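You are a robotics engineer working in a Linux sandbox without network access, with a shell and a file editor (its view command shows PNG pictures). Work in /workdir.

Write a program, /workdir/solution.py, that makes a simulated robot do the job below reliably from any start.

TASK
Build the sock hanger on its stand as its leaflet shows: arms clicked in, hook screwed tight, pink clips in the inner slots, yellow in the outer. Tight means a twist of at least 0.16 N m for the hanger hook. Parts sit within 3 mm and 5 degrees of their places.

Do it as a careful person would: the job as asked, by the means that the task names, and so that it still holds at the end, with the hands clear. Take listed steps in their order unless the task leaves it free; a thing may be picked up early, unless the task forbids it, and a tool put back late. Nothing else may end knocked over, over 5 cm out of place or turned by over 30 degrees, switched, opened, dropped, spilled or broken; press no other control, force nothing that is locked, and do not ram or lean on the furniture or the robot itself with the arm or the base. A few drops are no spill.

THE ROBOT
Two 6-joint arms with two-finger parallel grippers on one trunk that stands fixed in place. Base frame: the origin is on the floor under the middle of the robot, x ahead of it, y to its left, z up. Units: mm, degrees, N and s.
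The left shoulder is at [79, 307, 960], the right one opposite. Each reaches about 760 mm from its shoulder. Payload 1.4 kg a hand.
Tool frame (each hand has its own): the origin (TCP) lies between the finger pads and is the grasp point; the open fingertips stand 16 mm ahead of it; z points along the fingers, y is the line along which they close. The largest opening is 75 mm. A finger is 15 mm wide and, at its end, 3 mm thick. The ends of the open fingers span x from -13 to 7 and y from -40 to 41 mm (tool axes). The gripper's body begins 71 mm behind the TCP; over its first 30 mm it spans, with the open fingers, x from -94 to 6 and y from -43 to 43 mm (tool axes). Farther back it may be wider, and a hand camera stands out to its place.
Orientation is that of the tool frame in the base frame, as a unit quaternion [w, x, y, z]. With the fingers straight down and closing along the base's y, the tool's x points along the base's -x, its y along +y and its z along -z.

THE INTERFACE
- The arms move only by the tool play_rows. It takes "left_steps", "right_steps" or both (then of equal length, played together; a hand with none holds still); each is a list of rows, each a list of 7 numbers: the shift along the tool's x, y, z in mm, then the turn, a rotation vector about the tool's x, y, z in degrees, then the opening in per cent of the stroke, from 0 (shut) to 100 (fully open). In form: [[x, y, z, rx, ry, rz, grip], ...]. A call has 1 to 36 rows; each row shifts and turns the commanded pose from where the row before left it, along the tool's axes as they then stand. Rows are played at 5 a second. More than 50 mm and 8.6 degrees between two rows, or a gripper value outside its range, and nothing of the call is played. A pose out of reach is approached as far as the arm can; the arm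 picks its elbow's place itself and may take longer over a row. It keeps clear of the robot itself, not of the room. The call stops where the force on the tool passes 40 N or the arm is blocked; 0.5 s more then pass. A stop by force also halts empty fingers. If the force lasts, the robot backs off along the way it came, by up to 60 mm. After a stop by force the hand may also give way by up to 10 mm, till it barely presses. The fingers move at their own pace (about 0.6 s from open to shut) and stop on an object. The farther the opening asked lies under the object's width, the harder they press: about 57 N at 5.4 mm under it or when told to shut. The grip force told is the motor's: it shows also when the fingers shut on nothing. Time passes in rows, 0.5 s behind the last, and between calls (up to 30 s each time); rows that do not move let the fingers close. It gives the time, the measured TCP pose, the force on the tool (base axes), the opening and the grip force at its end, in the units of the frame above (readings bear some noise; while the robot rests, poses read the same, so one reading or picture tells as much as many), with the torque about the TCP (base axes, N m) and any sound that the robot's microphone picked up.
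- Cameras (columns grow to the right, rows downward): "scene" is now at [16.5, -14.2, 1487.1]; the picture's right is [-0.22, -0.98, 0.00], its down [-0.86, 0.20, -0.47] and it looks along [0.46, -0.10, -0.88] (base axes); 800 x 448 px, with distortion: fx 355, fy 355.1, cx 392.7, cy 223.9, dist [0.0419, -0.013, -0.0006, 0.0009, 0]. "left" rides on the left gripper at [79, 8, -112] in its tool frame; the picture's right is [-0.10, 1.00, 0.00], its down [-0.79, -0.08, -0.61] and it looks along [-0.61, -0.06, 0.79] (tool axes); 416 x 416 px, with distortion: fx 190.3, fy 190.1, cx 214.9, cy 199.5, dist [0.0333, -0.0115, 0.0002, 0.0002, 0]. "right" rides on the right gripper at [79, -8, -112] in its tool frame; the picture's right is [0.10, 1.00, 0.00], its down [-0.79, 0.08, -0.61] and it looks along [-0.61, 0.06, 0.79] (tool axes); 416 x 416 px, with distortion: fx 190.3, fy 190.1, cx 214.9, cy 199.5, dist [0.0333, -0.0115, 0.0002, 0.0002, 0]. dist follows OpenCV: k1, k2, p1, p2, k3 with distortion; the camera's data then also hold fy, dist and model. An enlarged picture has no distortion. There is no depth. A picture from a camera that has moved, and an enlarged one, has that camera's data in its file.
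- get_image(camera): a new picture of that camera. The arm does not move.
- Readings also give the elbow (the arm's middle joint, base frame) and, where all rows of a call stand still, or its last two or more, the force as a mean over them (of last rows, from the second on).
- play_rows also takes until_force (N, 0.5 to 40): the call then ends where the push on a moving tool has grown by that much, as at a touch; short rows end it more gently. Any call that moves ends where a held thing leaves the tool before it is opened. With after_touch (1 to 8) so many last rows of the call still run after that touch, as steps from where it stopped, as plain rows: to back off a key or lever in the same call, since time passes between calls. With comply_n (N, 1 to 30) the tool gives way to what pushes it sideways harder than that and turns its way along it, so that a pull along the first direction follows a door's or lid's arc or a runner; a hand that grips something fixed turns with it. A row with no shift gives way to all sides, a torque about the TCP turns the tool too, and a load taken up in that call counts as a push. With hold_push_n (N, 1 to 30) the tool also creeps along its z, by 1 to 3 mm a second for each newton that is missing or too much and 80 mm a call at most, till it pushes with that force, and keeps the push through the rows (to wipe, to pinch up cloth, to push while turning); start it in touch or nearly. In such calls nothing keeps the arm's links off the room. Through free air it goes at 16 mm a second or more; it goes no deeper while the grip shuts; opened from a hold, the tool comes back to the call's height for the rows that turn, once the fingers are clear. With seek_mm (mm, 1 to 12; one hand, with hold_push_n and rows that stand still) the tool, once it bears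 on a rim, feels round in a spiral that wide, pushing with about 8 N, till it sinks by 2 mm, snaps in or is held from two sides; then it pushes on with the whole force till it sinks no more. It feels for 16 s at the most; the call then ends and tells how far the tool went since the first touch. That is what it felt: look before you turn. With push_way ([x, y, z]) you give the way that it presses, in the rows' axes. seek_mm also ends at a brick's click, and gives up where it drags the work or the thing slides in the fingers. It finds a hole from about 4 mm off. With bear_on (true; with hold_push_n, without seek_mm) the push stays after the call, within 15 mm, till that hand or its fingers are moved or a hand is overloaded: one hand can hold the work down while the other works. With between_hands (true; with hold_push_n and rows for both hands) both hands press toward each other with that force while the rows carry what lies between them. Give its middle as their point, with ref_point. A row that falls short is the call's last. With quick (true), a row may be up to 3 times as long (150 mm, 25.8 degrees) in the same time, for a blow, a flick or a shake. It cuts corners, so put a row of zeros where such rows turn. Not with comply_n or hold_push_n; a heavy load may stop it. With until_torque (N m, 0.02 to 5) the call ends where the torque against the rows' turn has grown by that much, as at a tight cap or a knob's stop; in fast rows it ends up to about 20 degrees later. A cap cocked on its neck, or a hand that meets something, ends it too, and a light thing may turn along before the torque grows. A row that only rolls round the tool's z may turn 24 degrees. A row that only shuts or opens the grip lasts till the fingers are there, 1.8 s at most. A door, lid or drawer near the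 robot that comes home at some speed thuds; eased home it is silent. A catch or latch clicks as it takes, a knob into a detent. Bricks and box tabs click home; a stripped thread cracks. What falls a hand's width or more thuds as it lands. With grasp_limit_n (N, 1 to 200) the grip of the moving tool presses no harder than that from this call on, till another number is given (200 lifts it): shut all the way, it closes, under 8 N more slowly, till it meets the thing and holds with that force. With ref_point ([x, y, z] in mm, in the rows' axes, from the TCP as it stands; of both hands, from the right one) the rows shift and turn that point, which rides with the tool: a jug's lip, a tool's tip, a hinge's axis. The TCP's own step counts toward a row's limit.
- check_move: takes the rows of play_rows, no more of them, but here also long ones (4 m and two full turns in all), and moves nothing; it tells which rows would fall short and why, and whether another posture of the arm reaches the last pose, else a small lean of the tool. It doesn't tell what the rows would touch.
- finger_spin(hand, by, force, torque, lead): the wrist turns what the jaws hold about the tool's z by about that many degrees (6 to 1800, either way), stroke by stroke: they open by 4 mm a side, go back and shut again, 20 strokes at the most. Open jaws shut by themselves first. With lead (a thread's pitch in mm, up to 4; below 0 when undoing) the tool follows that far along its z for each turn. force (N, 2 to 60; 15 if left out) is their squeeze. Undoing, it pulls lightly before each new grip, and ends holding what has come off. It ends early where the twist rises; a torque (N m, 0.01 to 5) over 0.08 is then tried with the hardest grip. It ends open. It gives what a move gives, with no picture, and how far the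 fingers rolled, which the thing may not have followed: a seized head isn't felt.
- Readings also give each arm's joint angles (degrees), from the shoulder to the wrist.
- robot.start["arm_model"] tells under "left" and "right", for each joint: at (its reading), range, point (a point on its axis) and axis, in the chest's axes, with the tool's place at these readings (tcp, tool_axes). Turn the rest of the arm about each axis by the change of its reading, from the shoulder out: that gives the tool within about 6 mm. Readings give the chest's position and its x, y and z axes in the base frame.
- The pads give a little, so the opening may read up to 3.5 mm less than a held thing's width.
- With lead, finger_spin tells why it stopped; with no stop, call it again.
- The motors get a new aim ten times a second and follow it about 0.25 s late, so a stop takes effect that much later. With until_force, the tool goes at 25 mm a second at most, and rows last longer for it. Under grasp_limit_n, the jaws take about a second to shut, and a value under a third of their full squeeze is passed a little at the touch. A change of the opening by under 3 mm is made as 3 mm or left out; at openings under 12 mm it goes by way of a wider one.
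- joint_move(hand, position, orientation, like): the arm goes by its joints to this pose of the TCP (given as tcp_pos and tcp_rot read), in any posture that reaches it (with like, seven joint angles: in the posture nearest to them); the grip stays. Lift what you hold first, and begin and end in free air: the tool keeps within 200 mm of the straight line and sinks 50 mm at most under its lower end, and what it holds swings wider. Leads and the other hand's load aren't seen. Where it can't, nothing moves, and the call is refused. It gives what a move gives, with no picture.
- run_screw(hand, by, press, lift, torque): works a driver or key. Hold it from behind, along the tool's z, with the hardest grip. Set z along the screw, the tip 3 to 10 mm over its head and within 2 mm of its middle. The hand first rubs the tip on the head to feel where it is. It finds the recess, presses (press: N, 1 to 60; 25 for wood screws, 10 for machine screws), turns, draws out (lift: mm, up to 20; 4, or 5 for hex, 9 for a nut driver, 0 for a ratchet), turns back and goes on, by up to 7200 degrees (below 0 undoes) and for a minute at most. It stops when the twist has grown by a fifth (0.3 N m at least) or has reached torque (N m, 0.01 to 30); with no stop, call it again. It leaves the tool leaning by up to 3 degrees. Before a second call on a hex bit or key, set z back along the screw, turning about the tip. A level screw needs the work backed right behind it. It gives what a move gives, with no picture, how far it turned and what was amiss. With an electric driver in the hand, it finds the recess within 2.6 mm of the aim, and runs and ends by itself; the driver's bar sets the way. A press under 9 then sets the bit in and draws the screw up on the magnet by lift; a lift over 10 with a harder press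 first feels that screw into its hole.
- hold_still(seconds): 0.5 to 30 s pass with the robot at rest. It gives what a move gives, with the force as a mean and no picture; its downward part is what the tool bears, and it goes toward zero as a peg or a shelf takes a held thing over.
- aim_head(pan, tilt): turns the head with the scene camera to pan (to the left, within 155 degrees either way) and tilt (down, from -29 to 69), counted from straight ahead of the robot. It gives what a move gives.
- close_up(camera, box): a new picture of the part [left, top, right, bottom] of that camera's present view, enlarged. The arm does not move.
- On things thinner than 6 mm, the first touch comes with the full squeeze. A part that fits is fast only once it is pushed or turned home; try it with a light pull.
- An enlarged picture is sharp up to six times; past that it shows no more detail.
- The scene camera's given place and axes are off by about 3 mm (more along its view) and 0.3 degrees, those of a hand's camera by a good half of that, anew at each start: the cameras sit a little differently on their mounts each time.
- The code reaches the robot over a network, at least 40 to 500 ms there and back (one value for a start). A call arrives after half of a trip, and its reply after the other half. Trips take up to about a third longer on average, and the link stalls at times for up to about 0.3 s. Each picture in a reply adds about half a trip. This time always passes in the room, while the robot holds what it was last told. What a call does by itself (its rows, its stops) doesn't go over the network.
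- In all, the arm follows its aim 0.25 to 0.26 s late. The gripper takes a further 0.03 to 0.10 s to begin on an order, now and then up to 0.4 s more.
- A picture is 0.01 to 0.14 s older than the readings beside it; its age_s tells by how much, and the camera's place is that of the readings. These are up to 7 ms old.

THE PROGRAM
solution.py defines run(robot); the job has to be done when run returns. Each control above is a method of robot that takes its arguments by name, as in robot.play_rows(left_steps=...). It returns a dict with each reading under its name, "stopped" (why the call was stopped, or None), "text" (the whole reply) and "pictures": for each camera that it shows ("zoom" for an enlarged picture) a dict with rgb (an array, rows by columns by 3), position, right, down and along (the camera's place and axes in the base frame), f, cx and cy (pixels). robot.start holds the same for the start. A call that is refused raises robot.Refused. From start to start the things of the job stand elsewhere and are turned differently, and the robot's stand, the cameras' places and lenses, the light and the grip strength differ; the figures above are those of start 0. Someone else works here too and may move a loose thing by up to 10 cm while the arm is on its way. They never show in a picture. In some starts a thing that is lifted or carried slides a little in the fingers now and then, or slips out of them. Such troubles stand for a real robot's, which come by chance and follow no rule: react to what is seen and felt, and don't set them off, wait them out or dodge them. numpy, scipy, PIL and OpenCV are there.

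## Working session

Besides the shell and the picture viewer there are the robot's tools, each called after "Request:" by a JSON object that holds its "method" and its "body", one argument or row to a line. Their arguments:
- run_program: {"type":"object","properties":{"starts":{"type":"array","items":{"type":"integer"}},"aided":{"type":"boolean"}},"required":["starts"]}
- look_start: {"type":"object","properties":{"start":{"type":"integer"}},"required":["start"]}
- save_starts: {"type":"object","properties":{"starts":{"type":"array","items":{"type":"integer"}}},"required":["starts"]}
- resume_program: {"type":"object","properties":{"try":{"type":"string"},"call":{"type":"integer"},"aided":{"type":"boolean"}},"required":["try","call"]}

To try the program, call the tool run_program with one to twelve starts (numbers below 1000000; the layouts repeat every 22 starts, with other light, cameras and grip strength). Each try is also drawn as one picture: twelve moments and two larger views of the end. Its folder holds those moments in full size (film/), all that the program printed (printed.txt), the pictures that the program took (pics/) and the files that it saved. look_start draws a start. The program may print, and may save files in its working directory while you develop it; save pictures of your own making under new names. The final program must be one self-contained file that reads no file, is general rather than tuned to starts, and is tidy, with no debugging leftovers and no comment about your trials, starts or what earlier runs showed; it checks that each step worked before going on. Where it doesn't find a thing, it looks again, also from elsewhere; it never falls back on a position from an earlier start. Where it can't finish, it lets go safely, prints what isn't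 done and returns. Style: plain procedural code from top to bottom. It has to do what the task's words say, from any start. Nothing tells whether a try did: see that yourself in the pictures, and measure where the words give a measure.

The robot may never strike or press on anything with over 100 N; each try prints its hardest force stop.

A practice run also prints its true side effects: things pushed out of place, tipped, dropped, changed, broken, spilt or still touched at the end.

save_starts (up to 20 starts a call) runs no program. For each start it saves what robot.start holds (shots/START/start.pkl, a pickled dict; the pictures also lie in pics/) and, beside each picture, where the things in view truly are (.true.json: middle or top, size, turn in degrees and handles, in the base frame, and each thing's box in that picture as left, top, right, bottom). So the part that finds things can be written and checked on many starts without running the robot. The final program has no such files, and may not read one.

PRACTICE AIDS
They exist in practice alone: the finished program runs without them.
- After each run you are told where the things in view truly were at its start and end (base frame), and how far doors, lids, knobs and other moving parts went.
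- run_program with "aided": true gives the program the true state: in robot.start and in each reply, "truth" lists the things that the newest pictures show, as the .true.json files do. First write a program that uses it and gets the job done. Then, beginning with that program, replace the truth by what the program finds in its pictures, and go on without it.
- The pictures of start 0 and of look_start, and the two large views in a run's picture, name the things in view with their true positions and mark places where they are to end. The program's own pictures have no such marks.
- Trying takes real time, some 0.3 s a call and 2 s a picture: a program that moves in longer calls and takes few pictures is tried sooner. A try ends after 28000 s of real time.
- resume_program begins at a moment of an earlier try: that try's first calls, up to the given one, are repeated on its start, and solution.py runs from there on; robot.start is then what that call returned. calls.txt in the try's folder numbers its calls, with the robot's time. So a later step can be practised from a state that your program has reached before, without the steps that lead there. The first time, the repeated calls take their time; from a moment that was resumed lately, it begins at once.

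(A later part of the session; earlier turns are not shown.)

```bash
cd /workdir; cat src/30_fit.py src/40_move.py src/50_start.py
```

```text
# ---------------------------------------------------------------- fitting shapes to pictures
# "view" is a shape's frame in the camera's frame; "cover" lists solids, in the camera's frame, that may hide it.

def hidden(points, eye, solids, margin):
    hit = np.zeros(len(points), bool)
    ways = eye - points
    for planes in solids:
        depth, rate = points @ planes[:, :3].T + planes[:, 3] - margin, ways @ planes[:, :3].T
        cross = -depth / np.where(rate == 0, 1e-9, rate)
        hit |= np.where(rate < 0, cross, 0).max(1).clip(0) < np.where(rate >= 0, cross, 1).min(1).clip(None, 1)
    return hit


def in_sight(picture, shape, view, cover=(), border=4):
    """The edge points that should show: their rows, spots and normals in the picture."""
    edges = shape[0]
    eye = inv(view)[:3, 3]
    ways = eye - edges[:, :3]
    ways /= np.linalg.norm(ways, axis=1)[:, None]
    a, b = (ways * edges[:, 6:9]).sum(1), (ways * edges[:, 9:12]).sum(1)
    points = apply(view, edges[:, :3])
    rows = np.flatnonzero(((a * b < 0) | ((edges[:, 12] == 0) & (np.minimum(a, b) > 0.15))) & (points[:, 2] > 20))
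    spots = pixels(picture, points[rows])
    rows = rows[((spots > border) & (spots < np.array(picture["rgb"].shape[1::-1]) - border)).all(1)]
    rows = rows[~hidden(edges[rows, :3], eye, shape[1], -0.15)]
    rows = rows[~hidden(points[rows], np.zeros(3), cover, 1.0)]
    spots = pixels(picture, points[rows])
    along = pixels(picture, apply(view, edges[rows, :3] + 0.3 * edges[rows, 3:6])) - spots
    length = np.linalg.norm(along, axis=1)
    plain = length * points[rows, 2] > 0.06 * picture["f"]
    return rows[plain], spots[plain], (along[plain] / length[plain, None])[:, ::-1] * (-1, 1)


def toned(picture):
    """The picture smoothed, with its dark parts lifted."""
    if "toned" not in picture:
        picture["toned"] = 14 * np.sqrt(cv2.GaussianBlur(picture["rgb"].astype(np.float32), (0, 0), 0.8) + 20)
    return picture["toned"]


def nearest_edges(picture, spots, normals, span):
    """How far along its normal each spot is from an edge of the picture, and that edge's weight."""
    steps = np.arange(-span - 1, span + 1.01, 0.5)
    profile = 0
    for side in (-1.5, 0, 1.5):
        grid = ((spots + side * normals[:, ::-1] * (1, -1))[:, None] + steps[None, :, None] * normals[:, None]).astype(np.float32)
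        profile = profile + cv2.remap(toned(picture), grid[..., 0], grid[..., 1], cv2.INTER_LINEAR, borderMode=cv2.BORDER_REPLICATE) / 3
    slope, steps = np.linalg.norm(profile[:, 2:] - profile[:, :-2], axis=2), steps[1:-1]
    peaks = (slope[:, 1:-1] >= slope[:, :-2]) & (slope[:, 1:-1] > slope[:, 2:])
    merit = peaks * np.minimum(slope[:, 1:-1], 18) * np.exp(-(steps[1:-1] / span) ** 2)
    i, j = np.arange(len(spots)), merit.argmax(1) + 1
    a, b, c = slope[i, j - 1], slope[i, j], slope[i, j + 1]
    offsets = steps[j] + np.clip(0.25 * (a - c) / np.minimum(a - 2 * b + c, -1e-6), -0.5, 0.5)
    return offsets, np.clip((b - 2) / 8, 0, 1) * (merit.max(1) > 0)


def refine(picture, shape, view, cover=(), give=(10, 10, 10, 6, 6, 6), spans=(8, 6, 4, 3, 2, 2)):
    """Pulls a shape onto the picture's edges; give is how far (mm, degrees) it may be from view.

    Returns the new view, the share of its edges found, their count and the fit's information matrix."""
    step, stiffness = np.zeros(6), np.diag(1 / np.array(give, float) ** 2)
    for span in spans:
        now = nudged(view, step)
        rows, spots, normals = in_sight(picture, shape, now, cover)
        if len(rows) < 12:
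            return dict(view=view, share=0.0, count=0, info=np.zeros((6, 6)))
        offsets, weights = nearest_edges(picture, spots, normals, span)
        points = shape[0][rows, :3]
        slopes = np.array([((pixels(picture, apply(nudged(view, step + d), points)) - spots) * normals).sum(1) / 0.01
                           for d in np.eye(6) * 0.01]).T
        change, scale = np.zeros(6), max(0.5, span / 4)
        for k in range(8):
            trust = 0.3 * weights / (1 + ((slopes @ change - offsets) / (scale * (3 if k < 2 else 1))) ** 2)
            info = slopes.T @ (slopes * trust[:, None])
            change = np.linalg.solve(info + stiffness, slopes.T @ (trust * offsets) - stiffness @ step)
        step = step + change
    share = float(np.mean((abs(slopes @ change - offsets) < 1.2) & (weights > 0.15)))
    return dict(view=nudged(view, step), share=share, count=len(rows), info=info)


def edge_maps(picture, shrink):
    """For eight directions, how plainly the shrunk picture has an edge across each."""
    key = ("maps", shrink)
    if key not in picture:
        small = cv2.resize(toned(picture), None, fx=1 / shrink, fy=1 / shrink, interpolation=cv2.INTER_AREA)
        dx, dy = cv2.Sobel(small, cv2.CV_32F, 1, 0) / 4, cv2.Sobel(small, cv2.CV_32F, 0, 1) / 4
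        slope = np.array([np.linalg.norm(dx * np.cos(a) + dy * np.sin(a), axis=2) for a in np.arange(8) * np.pi / 8], np.float32)
        plain = np.clip((slope - 2 * np.roll(slope, 4, 0) - 2) / 25, 0, 1)
        picture[key] = np.array([cv2.GaussianBlur(m, (0, 0), 1.0) for m in plain - 0.5 * plain.mean(0)])
    return picture[key]


def slide(picture, shape, view, cover, reach, shrink):
    """The best of all sideways shifts of a view, up to reach pixels: its merit and the shifted view."""
    rows, spots, normals = in_sight(picture, shape, view, cover, -reach / 2)
    if len(rows) < 12:
        return -1.0, view
    pick = np.linspace(0, len(rows) - 1, min(len(rows), 240)).astype(int)
    n = int(reach / shrink) + 1
    maps = np.pad(edge_maps(picture, shrink), ((0, 0), (2 * n + 2,) * 2, (2 * n + 2,) * 2))
    cells = np.round((spots[pick] + 0.5) / shrink - 0.5).astype(int) + n + 2
    ways = np.round(np.arctan2(normals[pick, 1], normals[pick, 0]) * 8 / np.pi).astype(int) % 8
    merit = sum(maps[k, y:y + 2 * n + 1, x:x + 2 * n + 1] for k, (x, y) in zip(ways, cells)) / len(pick)
    shift = (np.array(np.unravel_index(merit.argmax(), merit.shape)[::-1]) - n) * shrink
    middle = apply(view, shape[0][rows, :3]).mean(0)
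    way = rays(picture, pixels(picture, middle) + shift)[0]
    return float(merit.max() * np.sqrt(len(rows))), pose(unit(way) * size(middle) - middle) @ view


def search(picture, shape, views, reach, cover=(), give=(10, 10, 10, 6, 6, 6), grain=1.2):
    """The best fit among several guessed views, each of which may be off sideways by reach (mm)."""
    scale = picture["f"] / apply(views[0], shape[0][:, :3].mean(0))[2]
    shrink = int(np.clip(round(grain * scale), 1, 8))
    tries = sorted((slide(picture, shape, v, cover, reach * scale, shrink) for v in views), key=lambda t: -t[0])
    spans = [s for s in (12, 8, 6, 4) if s <= 2 * shrink + 2] + [3, 3, 2, 2]
    fits = [refine(picture, shape, view, cover, give, spans) for _, view in tries[:2 + len(tries) // 8]]
    return max(fits, key=lambda fit: (fit["share"] - 0.3) * fit["count"])


# ---------------------------------------------------------------- where the hands truly are
# Each arm's errors: six joint offsets, the shoulder's shift (3) and lean (2), the camera's turn (3).

USUAL_ERRORS = np.array([0, 0, 0, 0, 0, 0, 2.1, 0, -2.2, 0, -1.0, 0, 0, 0])
ERROR_SPREAD = np.array([1, 0.6, 0.7, 2.5, 1.5, 2.5, 8, 5, 3, 0.15, 0.3, 0.15, 0.15, 0.15])
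DEAD_BAND = np.array([0.05, 0.22, 0.1, 0.2, 0.23, 0.25])

now = {}


class Trouble(Exception):
    """A step that did not work out."""


def footing(hand, errors):
    return pose(shoulder(hand) + errors[6:9], (*errors[9:11], 0)) @ pose(-shoulder(hand))


def shifted(hand, tool, change, bend=0):
    """A tool's pose after a small change of the joints' angles, to which their sag is added so many times."""
    q = joints_for(hand, tool)
    return links(hand, q + change + bend * sag(hand, q))[-1] @ inv(links(hand, q)[-1]) @ tool


def true_pose(hand, reading, errors=None):
    errors = now["errors"][hand] if errors is None else errors
    return footing(hand, errors) @ shifted(hand, reading, errors[:6], 1)


def reading_for(hand, tool):
    """What the motors will read when the tool is truly at this pose."""
    errors = now["errors"][hand]
    return shifted(hand, inv(footing(hand, errors)) @ tool, -errors[:6], -1)


def reserve(hand, tool):
    """Degrees left to a joint's limit or mm to the trunk, for one pose or many; below zero it is out of reach."""
    errors = now["errors"][hand]
    q = joints_for(hand, inv(footing(hand, errors)) @ tool) - errors[:6]
    ahead = (tool[..., 0, :] @ np.array([(-44, 0, -166, 1), (-44, 0, -100, 1), (79, 0, -112, 1)]).T - (240, 246, 188)).min(-1)
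    return np.minimum(np.minimum(q - JOINT_LOW, JOINT_HIGH - q).min(-1), ahead)


def where(hand):
    return true_pose(hand, read_pose(now["reply"], hand))


def mount(hand, errors=None):
    """The hand's camera in its tool's frame."""
    return now["mount"][hand] @ pose(turn=(now["errors"][hand] if errors is None else errors)[11:14])


def learn_from(hand, fit):
    """Adds a sight of the hub to what is known of an arm's errors."""
    noise = np.linalg.inv(fit["info"] + 1e-6 * np.eye(6)) + np.diag([0.6, 0.6, 0.4, 0.07, 0.07, 0.12]) ** 2
    sights = now["sights"][hand]
    sights.append((read_pose(now["reply"], hand), fit["view"], now["hub"], np.linalg.cholesky(np.linalg.inv(noise)).T))

    def misses(errors):
        return np.concatenate([weigh @ between(view, inv(true_pose(hand, reading, errors) @ mount(hand, errors)) @ hub)
                               for reading, view, hub, weigh in sights])

    errors = now["errors"][hand]
    slopes = np.array([(misses(errors + d) - misses(errors)) / 0.01 for d in np.eye(14) * 0.01]).T
    for _ in range(4):
        miss = misses(errors)
        trust = np.repeat(1 / (1 + (miss.reshape(-1, 6) ** 2).sum(1) / 25), 6) if len(sights) > 3 else np.ones(len(miss))
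        errors = errors - np.linalg.solve(slopes.T @ (slopes * trust[:, None]) + np.diag(ERROR_SPREAD ** -2.0),
                                          slopes.T @ (trust * miss) + (errors - USUAL_ERRORS) / ERROR_SPREAD ** 2)
    now["errors"][hand] = errors


# ---------------------------------------------------------------- moving

def opening(hand):
    return now["reply"][hand + "_opening"]


def force(hand):
    return np.array(now["reply"][hand + "_wrist_force"], float)


def play(hand, steps, **options):
    """Plays steps (tool axes) and tells whether all of them were played."""
    rows = [[*map(float, step), float(np.clip(now["width"][hand] / 0.75, 0, 100))] for step in steps]
    for i in range(0, len(rows), 36):
        now["reply"] = now["robot"].play_rows(**{hand + "_steps": rows[i:i + 36]}, **options)
        if "left the tool" in str(now["reply"]["stopped"]):
            now["holding"] = None
            raise Trouble("a part slipped out of the %s hand" % hand)
        if now["reply"]["stopped"] or "out of reach" in now["reply"]["text"]:
            return False
    return True


def steps_along(start, poses, pace, turn):
    steps = []
    for end in poses:
        whole = between(start, end)
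        count = max(1, int(np.ceil(max(size(whole[:3]) / pace, size(whole[3:]) / turn))))
        frames = [nudged(start, whole * i / count) for i in range(count + 1)]
        steps += [between(a, b) for a, b in zip(frames, frames[1:])]
        start = end
    return steps


def move(hand, *poses, pace=40, turn=8, rest=1, **options):
    """Takes the tool through true poses and tells whether it got there. The command leads each joint by its friction."""
    aims = [read_pose(now["reply"], hand)] + [reading_for(hand, p) for p in poses]
    q = joints_for(hand, np.array(aims))
    lead = np.clip(3 * (q[-1] - q[-2]), -DEAD_BAND, DEAD_BAND)
    start, aims[-1] = shifted(hand, aims[0], now["slack"][hand]), shifted(hand, aims[-1], lead)
    done = play(hand, steps_along(start, aims[1:], pace, turn) + [np.zeros(6)] * rest, **options)
    lag = q[-1] - joints_for(hand, read_pose(now["reply"], hand))
    now["slack"][hand] = (lead + 0.5 * lag * (abs(lag).max() < 2.5)) * done
    return done or not now["reply"]["stopped"] and abs(between(where(hand), poses[-1])).max() < 4


def wind(hand, angle, **options):
    """Swings the tool clockwise about the hub's axis, in steps that do not strain against what it holds."""
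    start, axis, count = where(hand), now["hub"][:3, 3], int(abs(angle) / 6) + 1
    aims = [reading_for(hand, swung(start, axis, angle * i / count)) for i in range(count + 1)]
    now["slack"][hand] = np.zeros(6)
    return play(hand, steps_along(aims[0], aims[1:], 40, 8) + [np.zeros(6)], **options)


def settle(hand, target, within=0.6, tries=5):
    """In free air: works off what the soft joints leave between the tool and its target."""
    for _ in range(tries):
        miss = between(where(hand), target)
        if size(miss[:3]) < within and size(miss[3:]) < within:
            break
        move(hand, target, pace=20)


def set_width(hand, width, rest=4, **options):
    now["width"][hand] = width
    play(hand, [np.zeros(6)] * rest, **options)


# ---------------------------------------------------------------- looking

def close_up(camera, points, margin=6):
    """An enlarged picture that holds points given in the camera's frame."""
    lens = now["lens"][camera]
    frame = np.array(lens["rgb"].shape[1::-1], float)
    spots = pixels(lens, points[points[:, 2] > 20]).clip(0, frame)
    box = frame * np.clip(np.max((np.ptp(spots, axis=0) + 2 * margin) / frame), 1 / 6, 1)
    corner = np.clip((spots.min(0) + spots.max(0) - box) / 2, 0, frame - box)
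    return now["robot"].close_up(camera=camera, box=[int(round(v)) for v in (*corner, *(corner + box))])["pictures"]["zoom"]


def eye_of(camera):
    return now["scene"] if camera == "scene" else where(camera) @ mount(camera)


def own_fingers(hand):
    return [solid(corners) @ mount(hand) for corners in hand_parts(opening(hand))[:3]]


def sight(camera, shape, guesses, reach, give, cover=(), focus=None):
    """Fits a shape near its guessed frames, off by up to reach (mm); cover lists solids in the base frame."""
    eye = eye_of(camera)
    views = [inv(eye) @ guess for guess in guesses]
    points = np.vstack([apply(view, shape[0][::5, :3] if focus is None else focus) for view in views])
    if np.median(points[:, 2]) < 40:
        return dict(frame=guesses[0], view=views[0], share=0.0, count=0, info=np.zeros((6, 6)))
    picture = close_up(camera, points, 3 + reach * now["lens"][camera]["f"] / np.median(points[:, 2]))
    cover = [part @ eye for part in cover] + (own_fingers(camera) if camera in HANDS else [])
    fit = search(picture, shape, views, reach, cover, give)
    return dict(fit, frame=eye @ fit["view"], picture=picture, cover=cover)


# ---------------------------------------------------------------- getting ready

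HEAD_VIEWS = ((0, 55), (10, 52), (0, 55), (-10, 52), (0, 55), (0, 45))


def rest_pose(hand):
    return tool_pose((250, 480 * SIDE[hand], 1010), 10 * SIDE[hand], 10)


def overhead(picture, height, cell):
    """The scene picture redrawn as a plan of the level at this height; rows run along x."""
    x, y = np.meshgrid(np.arange(150, 850, cell), np.arange(-520, 520, cell), indexing="ij")
    spots = pixels(picture, apply(inv(picture["eye"]), np.c_[x.ravel(), y.ravel(), np.full(x.size, height)]))
    spots = spots.reshape(*x.shape, 2).astype(np.float32)
    return cv2.remap(picture["rgb"], spots[..., 0], spots[..., 1], cv2.INTER_LINEAR), np.dstack([x, y])


def turn_head():
    """Turns the head to the next of its views of the table, and takes a picture."""
    pan, tilt = HEAD_VIEWS[now["views"] % len(HEAD_VIEWS)]
    now["reply"], now["views"] = now["robot"].aim_head(pan=pan, tilt=tilt), now["views"] + 1
    picture = now["robot"].get_image(camera="scene")["pictures"]["scene"]
    now["scene"] = camera_pose(picture)
    return dict(picture, eye=now["scene"])


def lost(what):
    """The trouble that something is not seen; the next look for it is from elsewhere."""
    turn_head()
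    return Trouble("%s is not seen" % what)


def find_hub(picture):
    """The hub's frame, if the scene picture shows it."""
    plan, places = overhead(picture, HUB_TOP, 2.0)
    x, y = np.meshgrid(np.arange(-22, 23) * 2.0, np.arange(-22, 23) * 2.0, indexing="ij")
    scores = []
    for yaw in range(0, 60, 10):
        angle, radius = np.radians(wrap(np.degrees(np.arctan2(y, x)) - yaw, 60)), np.hypot(x, y)
        face = (radius < 38) & ~((abs(radius * np.cos(angle) - 24) < 9.3) & (abs(radius * np.sin(angle)) < 6.4))
        scores.append(cv2.matchTemplate(plan.min(2).astype(np.float32), cv2.GaussianBlur(face.astype(np.float32), (0, 0), 1),
                                        cv2.TM_CCOEFF_NORMED))
    scores, shape = np.array(scores), joined(HUB, STAND)
    for _ in range(4):
        k, i, j = np.unravel_index(scores.argmax(), scores.shape)
        scores[:, max(0, i - 15):i + 15, max(0, j - 15):j + 15] = -1
        view = inv(now["scene"]) @ spin(10 * k, (*places[i + 22, j + 22], HUB_TOP))
        fit = search(close_up("scene", apply(view, shape[0][:, :3])), shape, [view, view @ spin(5), view @ spin(-5)], 10,
                     give=(10, 10, 0.01, 0.01, 0.01, 6))
        hub = now["scene"] @ fit["view"]
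        if fit["share"] > 0.55:
            way = hub[:3, 3] - now["scene"][:3, 3]
            return spin(bearing(hub[:3, 0]), hub[:3, 3] + way * (HUB_TOP - hub[2, 3]) / way[2])


def find_mount(hand):
    """Finds where the hand's camera sits from its picture of the open fingertips against the wall."""
    given = now["mount"][hand]
    for heading, tilt in ((0, 55), (-25, 62), (-10, 30)):
        move(hand, tool_pose((330, 480 * SIDE[hand], 1030), heading * SIDE[hand], tilt), rest=2)
        shape = fingertip_shape(opening(hand))
        picture = close_up(hand, apply(inv(given), shape[0][:, :3]), 12)
        fit = search(picture, shape, [pose((0, 0, d)) @ inv(given) for d in (-6, -3, 0, 3, 6)], 6,
                     give=(4, 4, 4, 0.05, 0.05, 0.05), grain=0.6)
        if fit["share"] > 0.8:
            now["mount"][hand] = pose(inv(fit["view"])[:3, 3], given[:3, :3])
            return


def sight_hub(hand, reach, shape, cover=()):
    """Fits the hub in the hand's camera, where it may be off by reach (mm)."""
    view = inv(eye_of(hand)) @ now["hub"]
    picture = close_up(hand, apply(view, shape[0][:, :3]), 4 + reach * now["lens"][hand]["f"] / view[2, 3])
    give = np.array([1, 1, 1, 0.4, 0.4, 0.4]) * min(reach, 10)
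    return search(picture, shape, [view], reach, own_fingers(hand) + list(cover), give)


def learn_arm(hand):
    """Views the hub from several postures to learn how the arm truly stands."""
    hub, shape = now["hub"][:3, 3], joined(HUB, STAND)
    outward = bearing(hub - shoulder(hand))
    for around, back, height, swing, tilt in ((0, 130, 130, 0, 20), (0, 70, 90, 25, 30), (25, 150, 90, 45, 0), (50, 100, 110, -10, 10),
                                              (-20, 90, 90, -20, 45), (-25, 160, 80, -45, -5), (-50, 110, 110, 5, 20)):
        way = outward + around
        target = tool_pose(hub + rot((0, 0, way)) @ (-back, 0, height), way + swing, tilt)
        while reserve(hand, target) < 8:
            target = pose(rot((0, 0, outward)) @ (-10, 0, 0)) @ target
        move(hand, target, rest=2)
        for reach in ((45, 4) if len(now["sights"][hand]) < 1 else (15,) if len(now["sights"][hand]) < 3 else (8,)):
            fit = sight_hub(hand, reach, shape)
            if fit["share"] > 0.65:
                learn_from(hand, fit)
    move(hand, rest_pose(hand))
    if len(now["sights"][hand]) < 4:
        raise Trouble("the %s hand's camera does not make out the hub" % hand)


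def get_ready():
    """Finds the hub, and by it how the hands and their cameras truly stand."""
    for hand in HANDS:
        find_mount(hand)
        move(hand, rest_pose(hand))
    for _ in HEAD_VIEWS:
        picture = now["overview"] = turn_head()
        now["hub"] = find_hub(picture)
        if now["hub"] is not None:
            break
    else:
        raise Trouble("the hub is not seen")
    u, v = spots_of(picture, now["hub"][:3, 3])[0]
    now["white"] = np.percentile(picture["rgb"][v - 10:v + 11, u - 10:u + 11], 85, axis=(0, 1))
    for hand in HANDS:
        learn_arm(hand)
```

```bash
cd /workdir; cat src/55_world.py src/60_survey.py
```

```text
# ---------------------------------------------------------------- what stands where
# A thing or a stop is a dict: kind, frame and site ("table", "hole", "pocket", "stud" or "slot").
# On the hanger it also has a name, and local: its frame in the hub's frame.

SLOT_RADIUS, PLAY = dict(pink=76, yellow=125), 5.7
CELL, CORNER, MARGINS = 2.0, np.array([-100.0, -760.0]), (2, 6, 12, 20)


def among(thing, things):
    return any(thing is other for other in things)


def hanger():
    return now["hub"] @ spin(now["twist"])


def on_hanger(kind, k, yaw=0):
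    """The k-th place for a kind of part, with the part turned there by yaw."""
    site, place = dict(arm=("pocket", (0, 0, 0)), hook=("stud", (0, 0, 17.3))).get(kind) or ("slot", (SLOT_RADIUS[kind], 0, 9))
    local = spin(60 * k) @ spin(yaw, place)
    return dict(kind=kind, site=site, name=(kind, k), local=local, frame=hanger() @ local)


def vacant(kind):
    """The numbers of the places for a kind of part in which nothing is known to be."""
    taken = list(now["built"]) + [thing.get("name") for thing in now["things"]]
    return [k for k in range(COUNTS[kind]) if (kind, k) not in taken]


def slot_way(stop):
    """The direction in which a slot is open."""
    return (hanger() @ spin(60 * stop["name"][1]))[:3, :3] @ (0, -1, 0)


def perches(frame, stop):
    """A clip's frame, and as it may hang with its head on the ramps at the slot's mouth."""
    return [pose(frame[:3, 3], rot(np.cross(slot_way(stop), UP) * tilt) @ frame[:3, :3]) for tilt in (0, 8, 16, -8)]


def frame_of(thing):
    return hanger() @ thing["local"] if "local" in thing else thing["frame"]


def points_of(thing):
    return apply(frame_of(thing), KIT[thing["kind"]]["bulk"])


def hanger_points():
    hung = list(now["built"].values()) + [thing for thing in now["things"] if "local" in thing]
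    return np.vstack([apply(hanger(), HUB_POINTS)] + [points_of(thing) for thing in hung])


def reliefs(*without, more=()):
    """Maps of how high things stand, with every thing widened by each of the margins."""
    things = [dict(kind="block", frame=now["block"]), *now["things"], *now["built"].values(), *more]
    points = np.vstack([now["clutter"], apply(hanger(), HUB_POINTS)]
                       + [points_of(thing) for thing in things if not among(thing, without)])
    points = points[np.argsort(points[:, 2])]
    relief = np.full((560, 760), TABLE, np.float32)
    relief[cells(points)] = points[:, 2].clip(TABLE)
    relief[:105, 200:560] = 1400
    return np.array([cv2.dilate(relief, disc(int(margin / CELL))) for margin in MARGINS])


def cells(points):
    index = ((points[..., :2] - CORNER) / CELL).astype(int)
    return index[..., 0].clip(0, 559), index[..., 1].clip(0, 759)


@functools.lru_cache(None)
def hand_points(width):
    """Points on the hand's skin, those of the fingertips first, and how many these are."""
    parts = hand_parts(width)
    tips = np.vstack([skin(corners[:8], 4.5) for corners in parts[:2]])
    others = np.vstack([skin(corners, gap) for corners, gap in zip(parts, (11, 11, 14, 28, 11, 14))])
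    return np.vstack([tips, others[others[:, 2] < -11]]).astype(np.float32), len(tips)


def room(hand, tools, width, maps, load=()):
    """For each pose: 0 if the hand or its load touches something, up to 3 if all is well clear."""
    points, tips = hand_points(round(width))
    points = np.vstack([points, np.reshape(load, (-1, 3))]).astype(np.float32)
    points = points @ tools[:, :3, :3].transpose(0, 2, 1).astype(np.float32) + tools[:, None, :3, 3].astype(np.float32)
    q = np.radians(joints_for(hand, tools))
    swing, pitch = -SIDE[hand] * q[:, 0], q[:, 1:4].sum(1) - np.pi
    ahead = np.c_[np.cos(swing) * np.cos(pitch), np.sin(swing) * np.cos(pitch), -np.sin(pitch)]
    wrist = (tools @ inv(FLANGE))[:, :3, 3]
    points = np.concatenate([points, np.stack([wrist + ahead * d - 35 * UP for d in (40, 70, 100)], 1)], 1)
    where_, height = cells(points), points[..., 2]
    gaps = [height - relief[where_] for relief in maps]
    above_table = height[:, tips:].min(1) - TABLE
    return np.sum([(gaps[k][:, :tips].min(1) > -2.5) & (gaps[k + 1][:, tips:].min(1) > MARGINS[k + 1] - 3)
                   & (above_table > 5) for k in range(3)], axis=0)


def effort(hand, tools, width, maps, lift=20, side=None):
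    """How awkward each pose is, with the way there from above and from the side; infinite where it cannot be had.

    Poses count as awkward where the hand's camera has no clear view, and near one that has failed."""
    ways = [tools] if side is None else [tools, pose(side) @ tools]
    spare = np.min([reserve(hand, way) for way in ways + [raised(ways[-1], lift)]], axis=0)
    rows, cost = np.flatnonzero(spare > 3), np.full(len(tools), np.inf)
    if len(rows):
        space = np.min([room(hand, way[rows], width, maps) for way in ways], axis=0)
        line = np.moveaxis(tools[rows, :3] @ np.linspace((79, 0, -112, 1), (16, 0, -13, 1), 14).T, 1, 2)
        blind = (line[..., 2] < maps[1][cells(line)] + 8).any(1)
        cost[rows] = (np.maximum(0, 25 - spare[rows]) / 11) ** 2 + np.array([np.inf, 4, 1, 0])[space] + 2 * blind
    for tool in (tool for other, tool in now["shunned"] if other == hand):
        cost += 6 * (np.linalg.norm(tools[:, :3, 3] - tool[:3, 3], axis=1) < 15) * ((tools[:, :3, :3] * tool[:3, :3]).sum((1, 2)) > 2.9)
    return cost


def easiest(tools, width, maps, extra=0):
    """The hand and the index of the least awkward of some poses."""
    cost = np.array([effort(hand, tools, width, maps) + extra for hand in HANDS])
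    if cost.min() == np.inf:
        raise Trouble("no hand has room there")
    return HANDS[cost.min(1).argmin()], cost.min(0).argmin()


def from_hub(points):
    return np.linalg.norm(points[..., :2] - now["hub"][:2, 3], axis=-1)


def on_ground(points):
    """Which points are over the part of the table that belongs to the kit."""
    x, y, _ = apply(inv(now["table"]), points).T
    return (x > -300) & (x < 200) & (y > -290) & (y < 380)


def built_shape():
    """The hub with the roots of its arms, in the hub's frame."""
    root = ARM[0][ARM[0][:, 0] < 62], ARM[1]
    return joined(HUB, *[placed(root, spin(60 * k)) for kind, k in now["built"] if kind == "arm"])


def around(camera, frame, *without):
    """The solids of what may hide a frame from a camera: hub, block and the parts near the line of sight."""
    start = frame[:3, 3]
    line = start + unit(eye_of(camera)[:3, 3] - start) * np.arange(0, 160, 25)[:, None]
    near = [thing for thing in now["things"] + list(now["built"].values()) if not among(thing, without)
            and np.linalg.norm(points_of(thing)[::9, None] - line, axis=2).min() < 45]
    shapes = [placed(KIT[thing["kind"]]["shape"], frame_of(thing)) for thing in near]
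    return joined(placed(BLOCK, now["block"]), placed(HUB, hanger()), *shapes)[1]


# ---------------------------------------------------------------- finding the things on the table

def panorama(camera):
    """One sharp picture, put together from nine enlarged ones and toned like the first overview of the table."""
    plain = dict(now["robot"].get_image(camera=camera)["pictures"][camera], eye=eye_of(camera))
    zoom, lower = (4, 40) if camera == "scene" else (3, -1)
    frame = np.array(plain["rgb"].shape[1::-1])
    middle, half = frame // 2 + (0, lower), frame // (2 * zoom)
    width, height = zoom * (6 * half - 28)
    whole = dict(f=zoom * plain["f"], cx=width / 2 + zoom * (plain["cx"] - middle[0]), cy=height / 2 + zoom * (plain["cy"] - middle[1]),
                 rgb=np.zeros((height, width, 3), np.uint8), eye=plain["eye"], camera=camera)
    spots = (np.indices((20, 10)).T.reshape(-1, 2) + 0.5) * frame / (20, 10)
    ground = on_level(plain, spots / (1, 1 + (camera in HANDS)), TABLE)
    ground = ground[np.argsort(from_hub(ground))[:80]]
    tone = np.median(shades_at(now["overview"], spots_of(now["overview"], ground)) / shades_at(plain, spots_of(plain, ground)), 0)
    for place in itertools.product((-1, 0, 1), repeat=2):
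        centre = middle + place * (2 * half - 8)
        tile = now["robot"].close_up(camera=camera, box=[*map(int, centre - half), *map(int, centre + half)])["pictures"]["zoom"]
        gain = np.median(shades_at(plain, spots_of(plain, apply(plain["eye"], 99 * rays(tile, spots)))) / shades_at(tile, spots.astype(int)), 0)
        k = whole["f"] / tile["f"]
        fit_in = np.array([[k, 0, whole["cx"] - k * tile["cx"]], [0, k, whole["cy"] - k * tile["cy"]]])
        cv2.warpAffine((tile["rgb"] * gain * tone).clip(0, 255).astype(np.uint8), fit_in, (int(width), int(height)), whole["rgb"],
                       borderMode=cv2.BORDER_TRANSPARENT)
    return whole


def ramp(value, low, high):
    return np.clip((value - low) / (high - low), 0, 1)


def tints(rgb):
    """For each colour of the kit, how plainly each pixel has it."""
    hue, rich, bright = cv2.split(cv2.cvtColor((rgb / now["white"]).astype(np.float32), cv2.COLOR_RGB2HSV))
    plain = ramp(rich * bright, 0.07, 0.14) * ramp(rich, 0.25, 0.4)
    return dict(arm=plain * ramp(abs(hue - 186), 30, 18), pink=plain * ramp(abs(hue - 332), 28, 18),
                yellow=plain * ramp(abs(hue - 50), 13, 9), wood=plain * ramp(abs(hue - 25), 20, 14),
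                hook=ramp(bright, 0.45, 0.65) * ramp(rich, 0.3, 0.2))


def shrunk(picture, times):
    return dict(picture, f=picture["f"] / times, cx=(picture["cx"] + 0.5) / times - 0.5, cy=(picture["cy"] + 0.5) / times - 0.5,
                rgb=cv2.resize(picture["rgb"], None, fx=1 / times, fy=1 / times, interpolation=cv2.INTER_AREA))


def cropped(picture, points, margin):
    spots = spots_of(picture, points)
    (u0, v0), (u1, v1) = np.maximum(spots.min(0) - margin, 0), spots.max(0) + margin
    return dict(f=picture["f"], cx=picture["cx"] - u0, cy=picture["cy"] - v0, rgb=picture["rgb"][v0:v1, u0:u1])


def stamp(picture, points, grow=0):
    """Marks where points of the base frame show in a picture."""
    mark = np.zeros(picture["rgb"].shape[:2], np.float32)
    mark[tuple(spots_of(picture, points).T[::-1])] = 1
    return cv2.dilate(mark, np.ones((2 * grow + 1,) * 2))


def ground_of(picture):
    """For each pixel, its place on the table's level."""
    height, width = picture["rgb"].shape[:2]
    return on_level(picture, np.indices((width, height)).T.reshape(-1, 2), TABLE).reshape(height, width, 3)


def disc(radius):
    return cv2.getStructuringElement(cv2.MORPH_ELLIPSE, (2 * radius + 1,) * 2)


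def best_matches(small, tint, spot, bulk, rests, reach, step):
    """Lays a thing's outline, at each rest and turn, over the colour near a spot; the best come first."""
    matches, to_camera, tint, near = [], inv(small["eye"]), np.pad(tint, 300), disc(reach)
    for k, rest in enumerate(rests):
        points = apply(rest, bulk)
        level = TABLE + points[:, 2].mean()
        here = on_level(small, [spot], level)[0]
        for yaw in range(0, 360, step):
            ground = spin(yaw, (*here[:2], TABLE))
            spots = np.round(pixels(small, apply(to_camera @ ground, points)) - spot).clip(-200, 200).astype(int)
            corner = spots.min(0) - 4
            inside = np.zeros(np.ptp(spots, axis=0)[::-1] + 9, np.float32)
            inside[spots[:, 1] - corner[1], spots[:, 0] - corner[0]] = 1
            rim = cv2.dilate(inside, np.ones((7, 7))) - inside
            u, v = spot + corner - reach + 300
            merit = near * cv2.matchTemplate(tint[v:v + len(rim) + 2 * reach, u:u + len(rim.T) + 2 * reach],
                                             inside / inside.sum() - rim / rim.sum(), cv2.TM_CCORR)
            there = on_level(small, [spot - reach + np.unravel_index(merit.argmax(), merit.shape)[::-1]], level)[0]
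            matches.append((merit.max(), k, pose(there - here) @ ground))
    return sorted(matches, key=lambda match: -match[0])


def standing_out(tint, blur):
    return cv2.GaussianBlur(tint, (0, 0), blur) - 1.3 * cv2.GaussianBlur(tint, (0, 0), 3 * blur)


def best_fit(picture, kind, rests, matches, step):
    """Tries the good matches, one for each rest and rough turn, on the sharp picture's edges."""
    tried, best, eye, flat = [], (0, 0.0, None), picture["eye"], rests is KIT[kind]["rests"]
    shifts = range(-48, 49, 8) if kind == "block" else (0,)
    for merit, k, ground in matches:
        yaw = bearing(ground[:3, 0])
        if merit > max(0.25, matches[0][0] - 0.15) and all(k != j or abs(wrap(yaw - other)) > 2.5 * step for j, other in tried):
            tried.append((k, yaw))
            shape = placed(KIT[kind]["shape"], rests[k])
            cover = [part @ eye for part in around(picture["camera"], ground)] if kind != "block" else []
            views = [inv(eye) @ ground @ spin(step * d, (0, y, 0)) for d in (0, -0.4, 0.4) for y in shifts]
            fit = search(cropped(picture, apply(ground, shape[0][:, :3]), 30 + 2 * max(shifts)), shape, views, 4, cover,
                         (5, 5, 0.01, 0.7, 0.7, 5) if flat else (6, 6, 6, 8, 8, 5))
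            share = fit["share"] * min(1, fit["count"] / 110)
            best = max(best, (share + 0.3 * merit, share, eye @ fit["view"] @ rests[k]), key=lambda entry: entry[0])
            if len(tried) > (9 if flat else 45) or best[1] < 0.35 and len(tried) > (3 if flat else 9):
                break
    return best[1:]


def find_lying(picture, small, tint, area, kind, rests, tries):
    """Yields the frames of things of a kind that lie in an area, wherever its colour stands out."""
    bulk = KIT[kind]["bulk"]
    blur, reach, step = dict(arm=(4, 32, 8), hook=(5, 14, 15), block=(16, 70, 4)).get(kind, (3, 22, 10))
    seeds = standing_out(tint, blur) * area
    while tries and seeds.max() > 0.12:
        seed = np.array(np.unravel_index(seeds.argmax(), seeds.shape)[::-1])
        _, k, ground = best_matches(small, tint, seed, bulk, KIT[kind]["rests"][:2], reach, step)[0]
        spot = spots_of(small, apply(ground @ KIT[kind]["rests"][k], KIT[kind]["middle"]))[0]
        share, frame = best_fit(picture, kind, rests, best_matches(small, tint, spot, bulk, rests, 12, step), step)
        print("   lying", picture["camera"], kind, seed, round(float(seeds.max()), 2), round(share, 2), *[] if frame is None else (frame[:3, 3].round(), frame[2, :3]))  #dbg
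        if share > (0.66 if kind == "block" else 0.6) and not (picture["camera"] == "scene" and missed(frame)):
            yield frame
            tint = tint * (1 - stamp(small, apply(frame, bulk), 2))
            seeds = np.minimum(seeds, standing_out(tint, blur))
        else:
            tries -= 1
            cv2.circle(seeds, tuple(map(int, seed)), reach // 2 + 6, 0, -1)


def missed(frame):
    """Whether a hand has twice found nothing where the scene camera shows a part."""
    return sum(size(frame[:3, 3] - place) < 8 for place in now["missed"]) > 1


def unfound(kind):
    return COUNTS[kind] - sum(thing["kind"] == kind for thing in now["things"] + list(now["built"].values()))


def known_in(small):
    """Marks the hanger and the parts that have been found."""
    return stamp(small, np.vstack([hanger_points()] + [points_of(thing) for thing in now["things"]]), 2)


def find_parts(picture, small, area, fallen):
    """Seeks in a picture the parts that are still unfound, lying flat or fallen anyhow."""
    tint = tints(small["rgb"])
    for kind in COUNTS:
        rests, tries = (FALLEN[kind], 2) if fallen else (KIT[kind]["rests"], 15)
        for frame in itertools.islice(find_lying(picture, small, tint[kind] * (1 - known_in(small)), area, kind, rests, tries), unfound(kind)):
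            now["things"].append(dict(kind=kind, frame=frame, site="table", fallen=fallen))


def find_standing(small, tint, block, unseen):
    """Which clips stand in which holes of the block: the choice that best explains the colours."""
    bulk = KIT["pink"]["bulk"]
    frames = sorted((block @ hole for hole in HOLES), key=lambda f: -size(f[:3, 3] - now["scene"][:3, 3]))
    marks = np.array([stamp(small, apply(f, bulk[bulk[:, 2] > -50])) > 0 for f in frames])
    area = marks.any(0) & (unseen == 0)
    seen, marks = np.c_[tint["pink"][area], tint["yellow"][area]], marks[:, area]
    looks, kinds = {None: (0, 0), "pink": (1, 0), "yellow": (0, 1)}, [None] * len(frames)

    def misfit(choice):
        drawn = np.zeros_like(seen)
        for mark, kind in zip(marks, choice):
            drawn[mark & bool(kind)] = looks[kind]
        return ((drawn - seen) ** 2).sum()

    for i in list(range(len(frames)))[::-1] * 3:
        kinds[i] = min(looks, key=lambda kind: misfit(kinds[:i] + [kind] + kinds[i + 1:]))
    return [dict(kind=kind, frame=frame, site="hole") for kind, frame in zip(kinds, frames) if kind and not missed(frame)]


def find_leaflet(small, large, places):
    """Where the leaflet shows, and its frame: it is the large white patch nearest to the hub."""
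    away = np.linalg.norm(places - now["hub"][:3, 3], axis=2)
    labels = cv2.connectedComponents(large * (away < 450))[1]
    if not labels.any():
        raise lost("the leaflet")
    patch = labels == labels.flat[np.where(labels > 0, away, np.inf).argmin()]
    hull = cv2.convexHull(cv2.findNonZero(patch.astype(np.uint8)))[:, 0]
    corners = places[hull[:, 1], hull[:, 0]]
    runs = np.roll(corners, -1, 0) - corners
    i = np.argmax([np.cross(run, UP) @ unit(corner + run / 2 - now["hub"][:3, 3]) for corner, run in zip(corners, runs)])
    foot = spin(bearing(-runs[i]), corners[i] + runs[i] / 2)
    views = [inv(now["scene"]) @ foot @ spin(turn) @ pose((x, 0, 0)) for x in range(-105, 106, 15) for turn in (-4, -2, 0, 2, 4)]
    fit = search(small, LEAFLET, views, 8, give=(10, 10, 0.01, 0.01, 0.01, 3))
    print("   leaflet", round(fit["share"], 2), fit["count"], between(foot, now["scene"] @ fit["view"]))  #dbg
    return cv2.fillConvexPoly(large * 0, hull, 1), now["scene"] @ fit["view"]


def other_leaflets(places):
    """The frames of leaflets that stand beside the kit's, from the places of their white."""
    x, y, _ = apply(inv(now["table"]), places).T
    sides = [(side, (x > 50) & (x < 260) & (side * y > 300)) for side in (1, -1)]
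    return [now["table"] @ spin(-90, (x[near].min(), side * (abs(y[near]).min() + 205), TABLE - HUB_TOP))
            for side, near in sides if near.sum() > 200]


def scene_fit(picture, shape, frames, reach, cover, give):
    fit = search(cropped(picture, apply(frames[0], shape[0][:, :3]), 60), shape, [inv(now["scene"]) @ frame for frame in frames], reach,
                 [part @ now["scene"] for part in cover], give)
    return dict(fit, frame=now["scene"] @ fit["view"])


def check_hanger(picture):
    """Notes the hanger's twist, and forgets the parts that are no longer seen on it."""
    whole = joined(HUB, *[placed(ARM, thing["local"]) for thing in now["built"].values() if thing["kind"] == "arm"])
    hub = scene_fit(picture, whole, [now["hub"] @ spin(turn) for turn in np.arange(-9, 8, 1.5)], 2, (), (1, 1, 0.1, 0.5, 0.5, 2))
    if hub["share"] < 0.45:
        raise lost("the hanger on its stand")
    now["twist"] = between(now["hub"], hub["frame"])[5]
    for thing in [thing for thing in now["things"] if "local" in thing] + list(now["built"].values()):
        frames = [frame_of(thing) @ spin(turn) for turn in (range(0, 360, 15) if thing["kind"] == "hook" else (0,))]
        seen = scene_fit(picture, KIT[thing["kind"]]["shape"], frames, 2, around("scene", frames[0], thing), (1.5, 1.5, 1, 1, 1, 3))
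        print("   check", thing["name"], round(seen["share"], 2), seen["count"], between(frames[0], seen["frame"]))  #dbg
        if seen["share"] < (0.56 if thing["kind"] in SLOT_RADIUS else 0.4):
            now["built"].pop(thing["name"], None)
            now["things"] = [other for other in now["things"] if other is not thing]
        elif thing["kind"] == "hook":
            thing["local"] = thing["local"] @ spin(bearing((inv(frames[0]) @ seen["frame"])[:3, 0]))


def find_placed(picture):
    """Seeks the unfound parts in their places on the hanger, where they may have been left unfinished."""
    for stop in [on_hanger(kind, k) for kind in COUNTS for k in vacant(kind)]:
        kind = stop["kind"]
        if not unfound(kind) or kind in SLOT_RADIUS and ("arm", stop["name"][1]) not in now["built"]:
            continue
        frames = [stop["frame"] @ spin(yaw) for yaw in range(0, dict(arm=1, hook=360).get(kind, 180), 20)]
        if kind in SLOT_RADIUS:
            frames = [perch for frame in frames for perch in perches(frame, stop)]
        seen = scene_fit(picture, KIT[kind]["shape"], frames, 7, around("scene", frames[0]), (3, 3, 3, 3, 3, 5))
        shades = shades_at(picture, spots_of(picture, apply(seen["frame"], KIT[kind]["spot"] + np.c_[circle(4, 8), np.zeros(8)])))
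        print("   placed", stop["name"], round(seen["share"], 2), seen["count"], tints(shades[None])[kind].mean().round(2), between(frames[0], seen["frame"]))  #dbg
        if seen["share"] < 0.6 or tints(shades[None])[kind].mean() < 0.5:
            continue
        if kind in SLOT_RADIUS:
            now["things"].append(dict(stop, local=inv(hanger()) @ seen["frame"]))
        elif kind == "hook":
            now["built"][stop["name"]], now["tight"] = on_hanger(kind, 0, bearing((inv(hanger()) @ seen["frame"])[:3, 0])), 0
        else:
            now["built"][stop["name"]] = dict(stop, loose=1)


def look_again(suspects):
    """Seeks the unfound parts with the hands' cameras: at some suspect places first, then from all round the hanger."""
    ring = [apply(now["table"], (x, y, TABLE - HUB_TOP)) for x, y in ((-110, 0), (-30, 130), (-30, -130), (-220, -140), (-220, 140), (0, 300))]
    ways = np.array([(heading, tilt, back) for heading in range(-120, 121, 15) for tilt in range(-15, 35, 15) for back in (130, 170)])
    for spot, aside in [(spot, aside) for spot in suspects for aside in (0, 70, -70)] + [(spot, 0) for spot in ring]:
        if not any(map(unfound, COUNTS)):
            break
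        tools = np.array([tool_pose(spot, heading, tilt) @ pose((-12, 0, -back)) for heading, tilt, back in ways])
        inward = bearing(now["hub"][:3, 3] - spot) + aside
        try:
            hand, i = easiest(tools, 75, reliefs(), (wrap(ways[:, 0] - inward) / 40) ** 2 + ((ways[:, 1] - 10) / 25) ** 2 + ways[:, 2] / 40)
        except Trouble:
            continue
        approach(hand, tools[i], 75)
        picture = panorama(hand)
        small = shrunk(picture, 4)
        near = np.linalg.norm(ground_of(small) - picture["eye"][:3, 3], axis=2) < 480
        find_parts(picture, small, near * (1 - stamp(small, apply(now["leaflet"], LEAFLET_POINTS), 3)), True)


def survey():
    """Looks over the table anew: what is in its place, where the other parts are and what else is in the way."""
    for hand in HANDS:
        park(hand)
    picture = panorama("scene")
    if now["built"]:
        check_hanger(picture)
    small = shrunk(picture, 3)
    tint, places, hanger = tints(small["rgb"]), ground_of(small), stamp(small, hanger_points(), 2)
    large = cv2.morphologyEx((tint["hook"] * (1 - hanger) > 0.5).astype(np.uint8), cv2.MORPH_CLOSE, disc(5))
    large = cv2.morphologyEx(large, cv2.MORPH_OPEN, disc(14))
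    leaflet, now["leaflet"] = find_leaflet(small, large, places)
    now["table"] = max((now["hub"] @ spin(30 + 60 * k) for k in range(6)), key=lambda frame: frame[:3, 0] @ now["leaflet"][:3, 1])
    walls = [apply(easel, LEAFLET_POINTS) for easel in [now["leaflet"]] + other_leaflets(places[large > leaflet])]
    area = (from_hub(places) < 560) * (places[..., 0] > 130)
    filled = (tint["wood"] + tint["pink"] + tint["yellow"]) * (1 - hanger)
    block = next(find_lying(picture, small, filled, area, "block", KIT["block"]["rests"], 15), None)
    if block is None:
        raise lost("the block of clips")
    now["block"], area = block, area * (1 - leaflet)
    now["things"] = find_standing(small, tint, block, hanger) + [thing for thing in now["things"] if "local" in thing]
    find_parts(picture, small, area, False)
    find_placed(picture)
    unknown = 1 - known_in(small)
    wood = tint["wood"] * unknown * (1 - stamp(small, apply(block, KIT["block"]["bulk"]), 3)) * area
    wood = on_level(small, np.argwhere(cv2.morphologyEx(wood, cv2.MORPH_OPEN, disc(1)) > 0.5)[:, ::-1], TABLE + 15)
    now["clutter"] = np.vstack([*walls, wood, wood[~on_ground(wood)] + 20 * UP])
    likely = area * (1 + on_ground(places.reshape(-1, 3)).reshape(area.shape))
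    blots = [standing_out(tint[kind] * unknown, 4) * likely for kind in COUNTS if unfound(kind)]
    look_again([on_level(small, [np.unravel_index(blot.argmax(), blot.shape)[::-1]], TABLE + 20)[0] for blot in blots])
```

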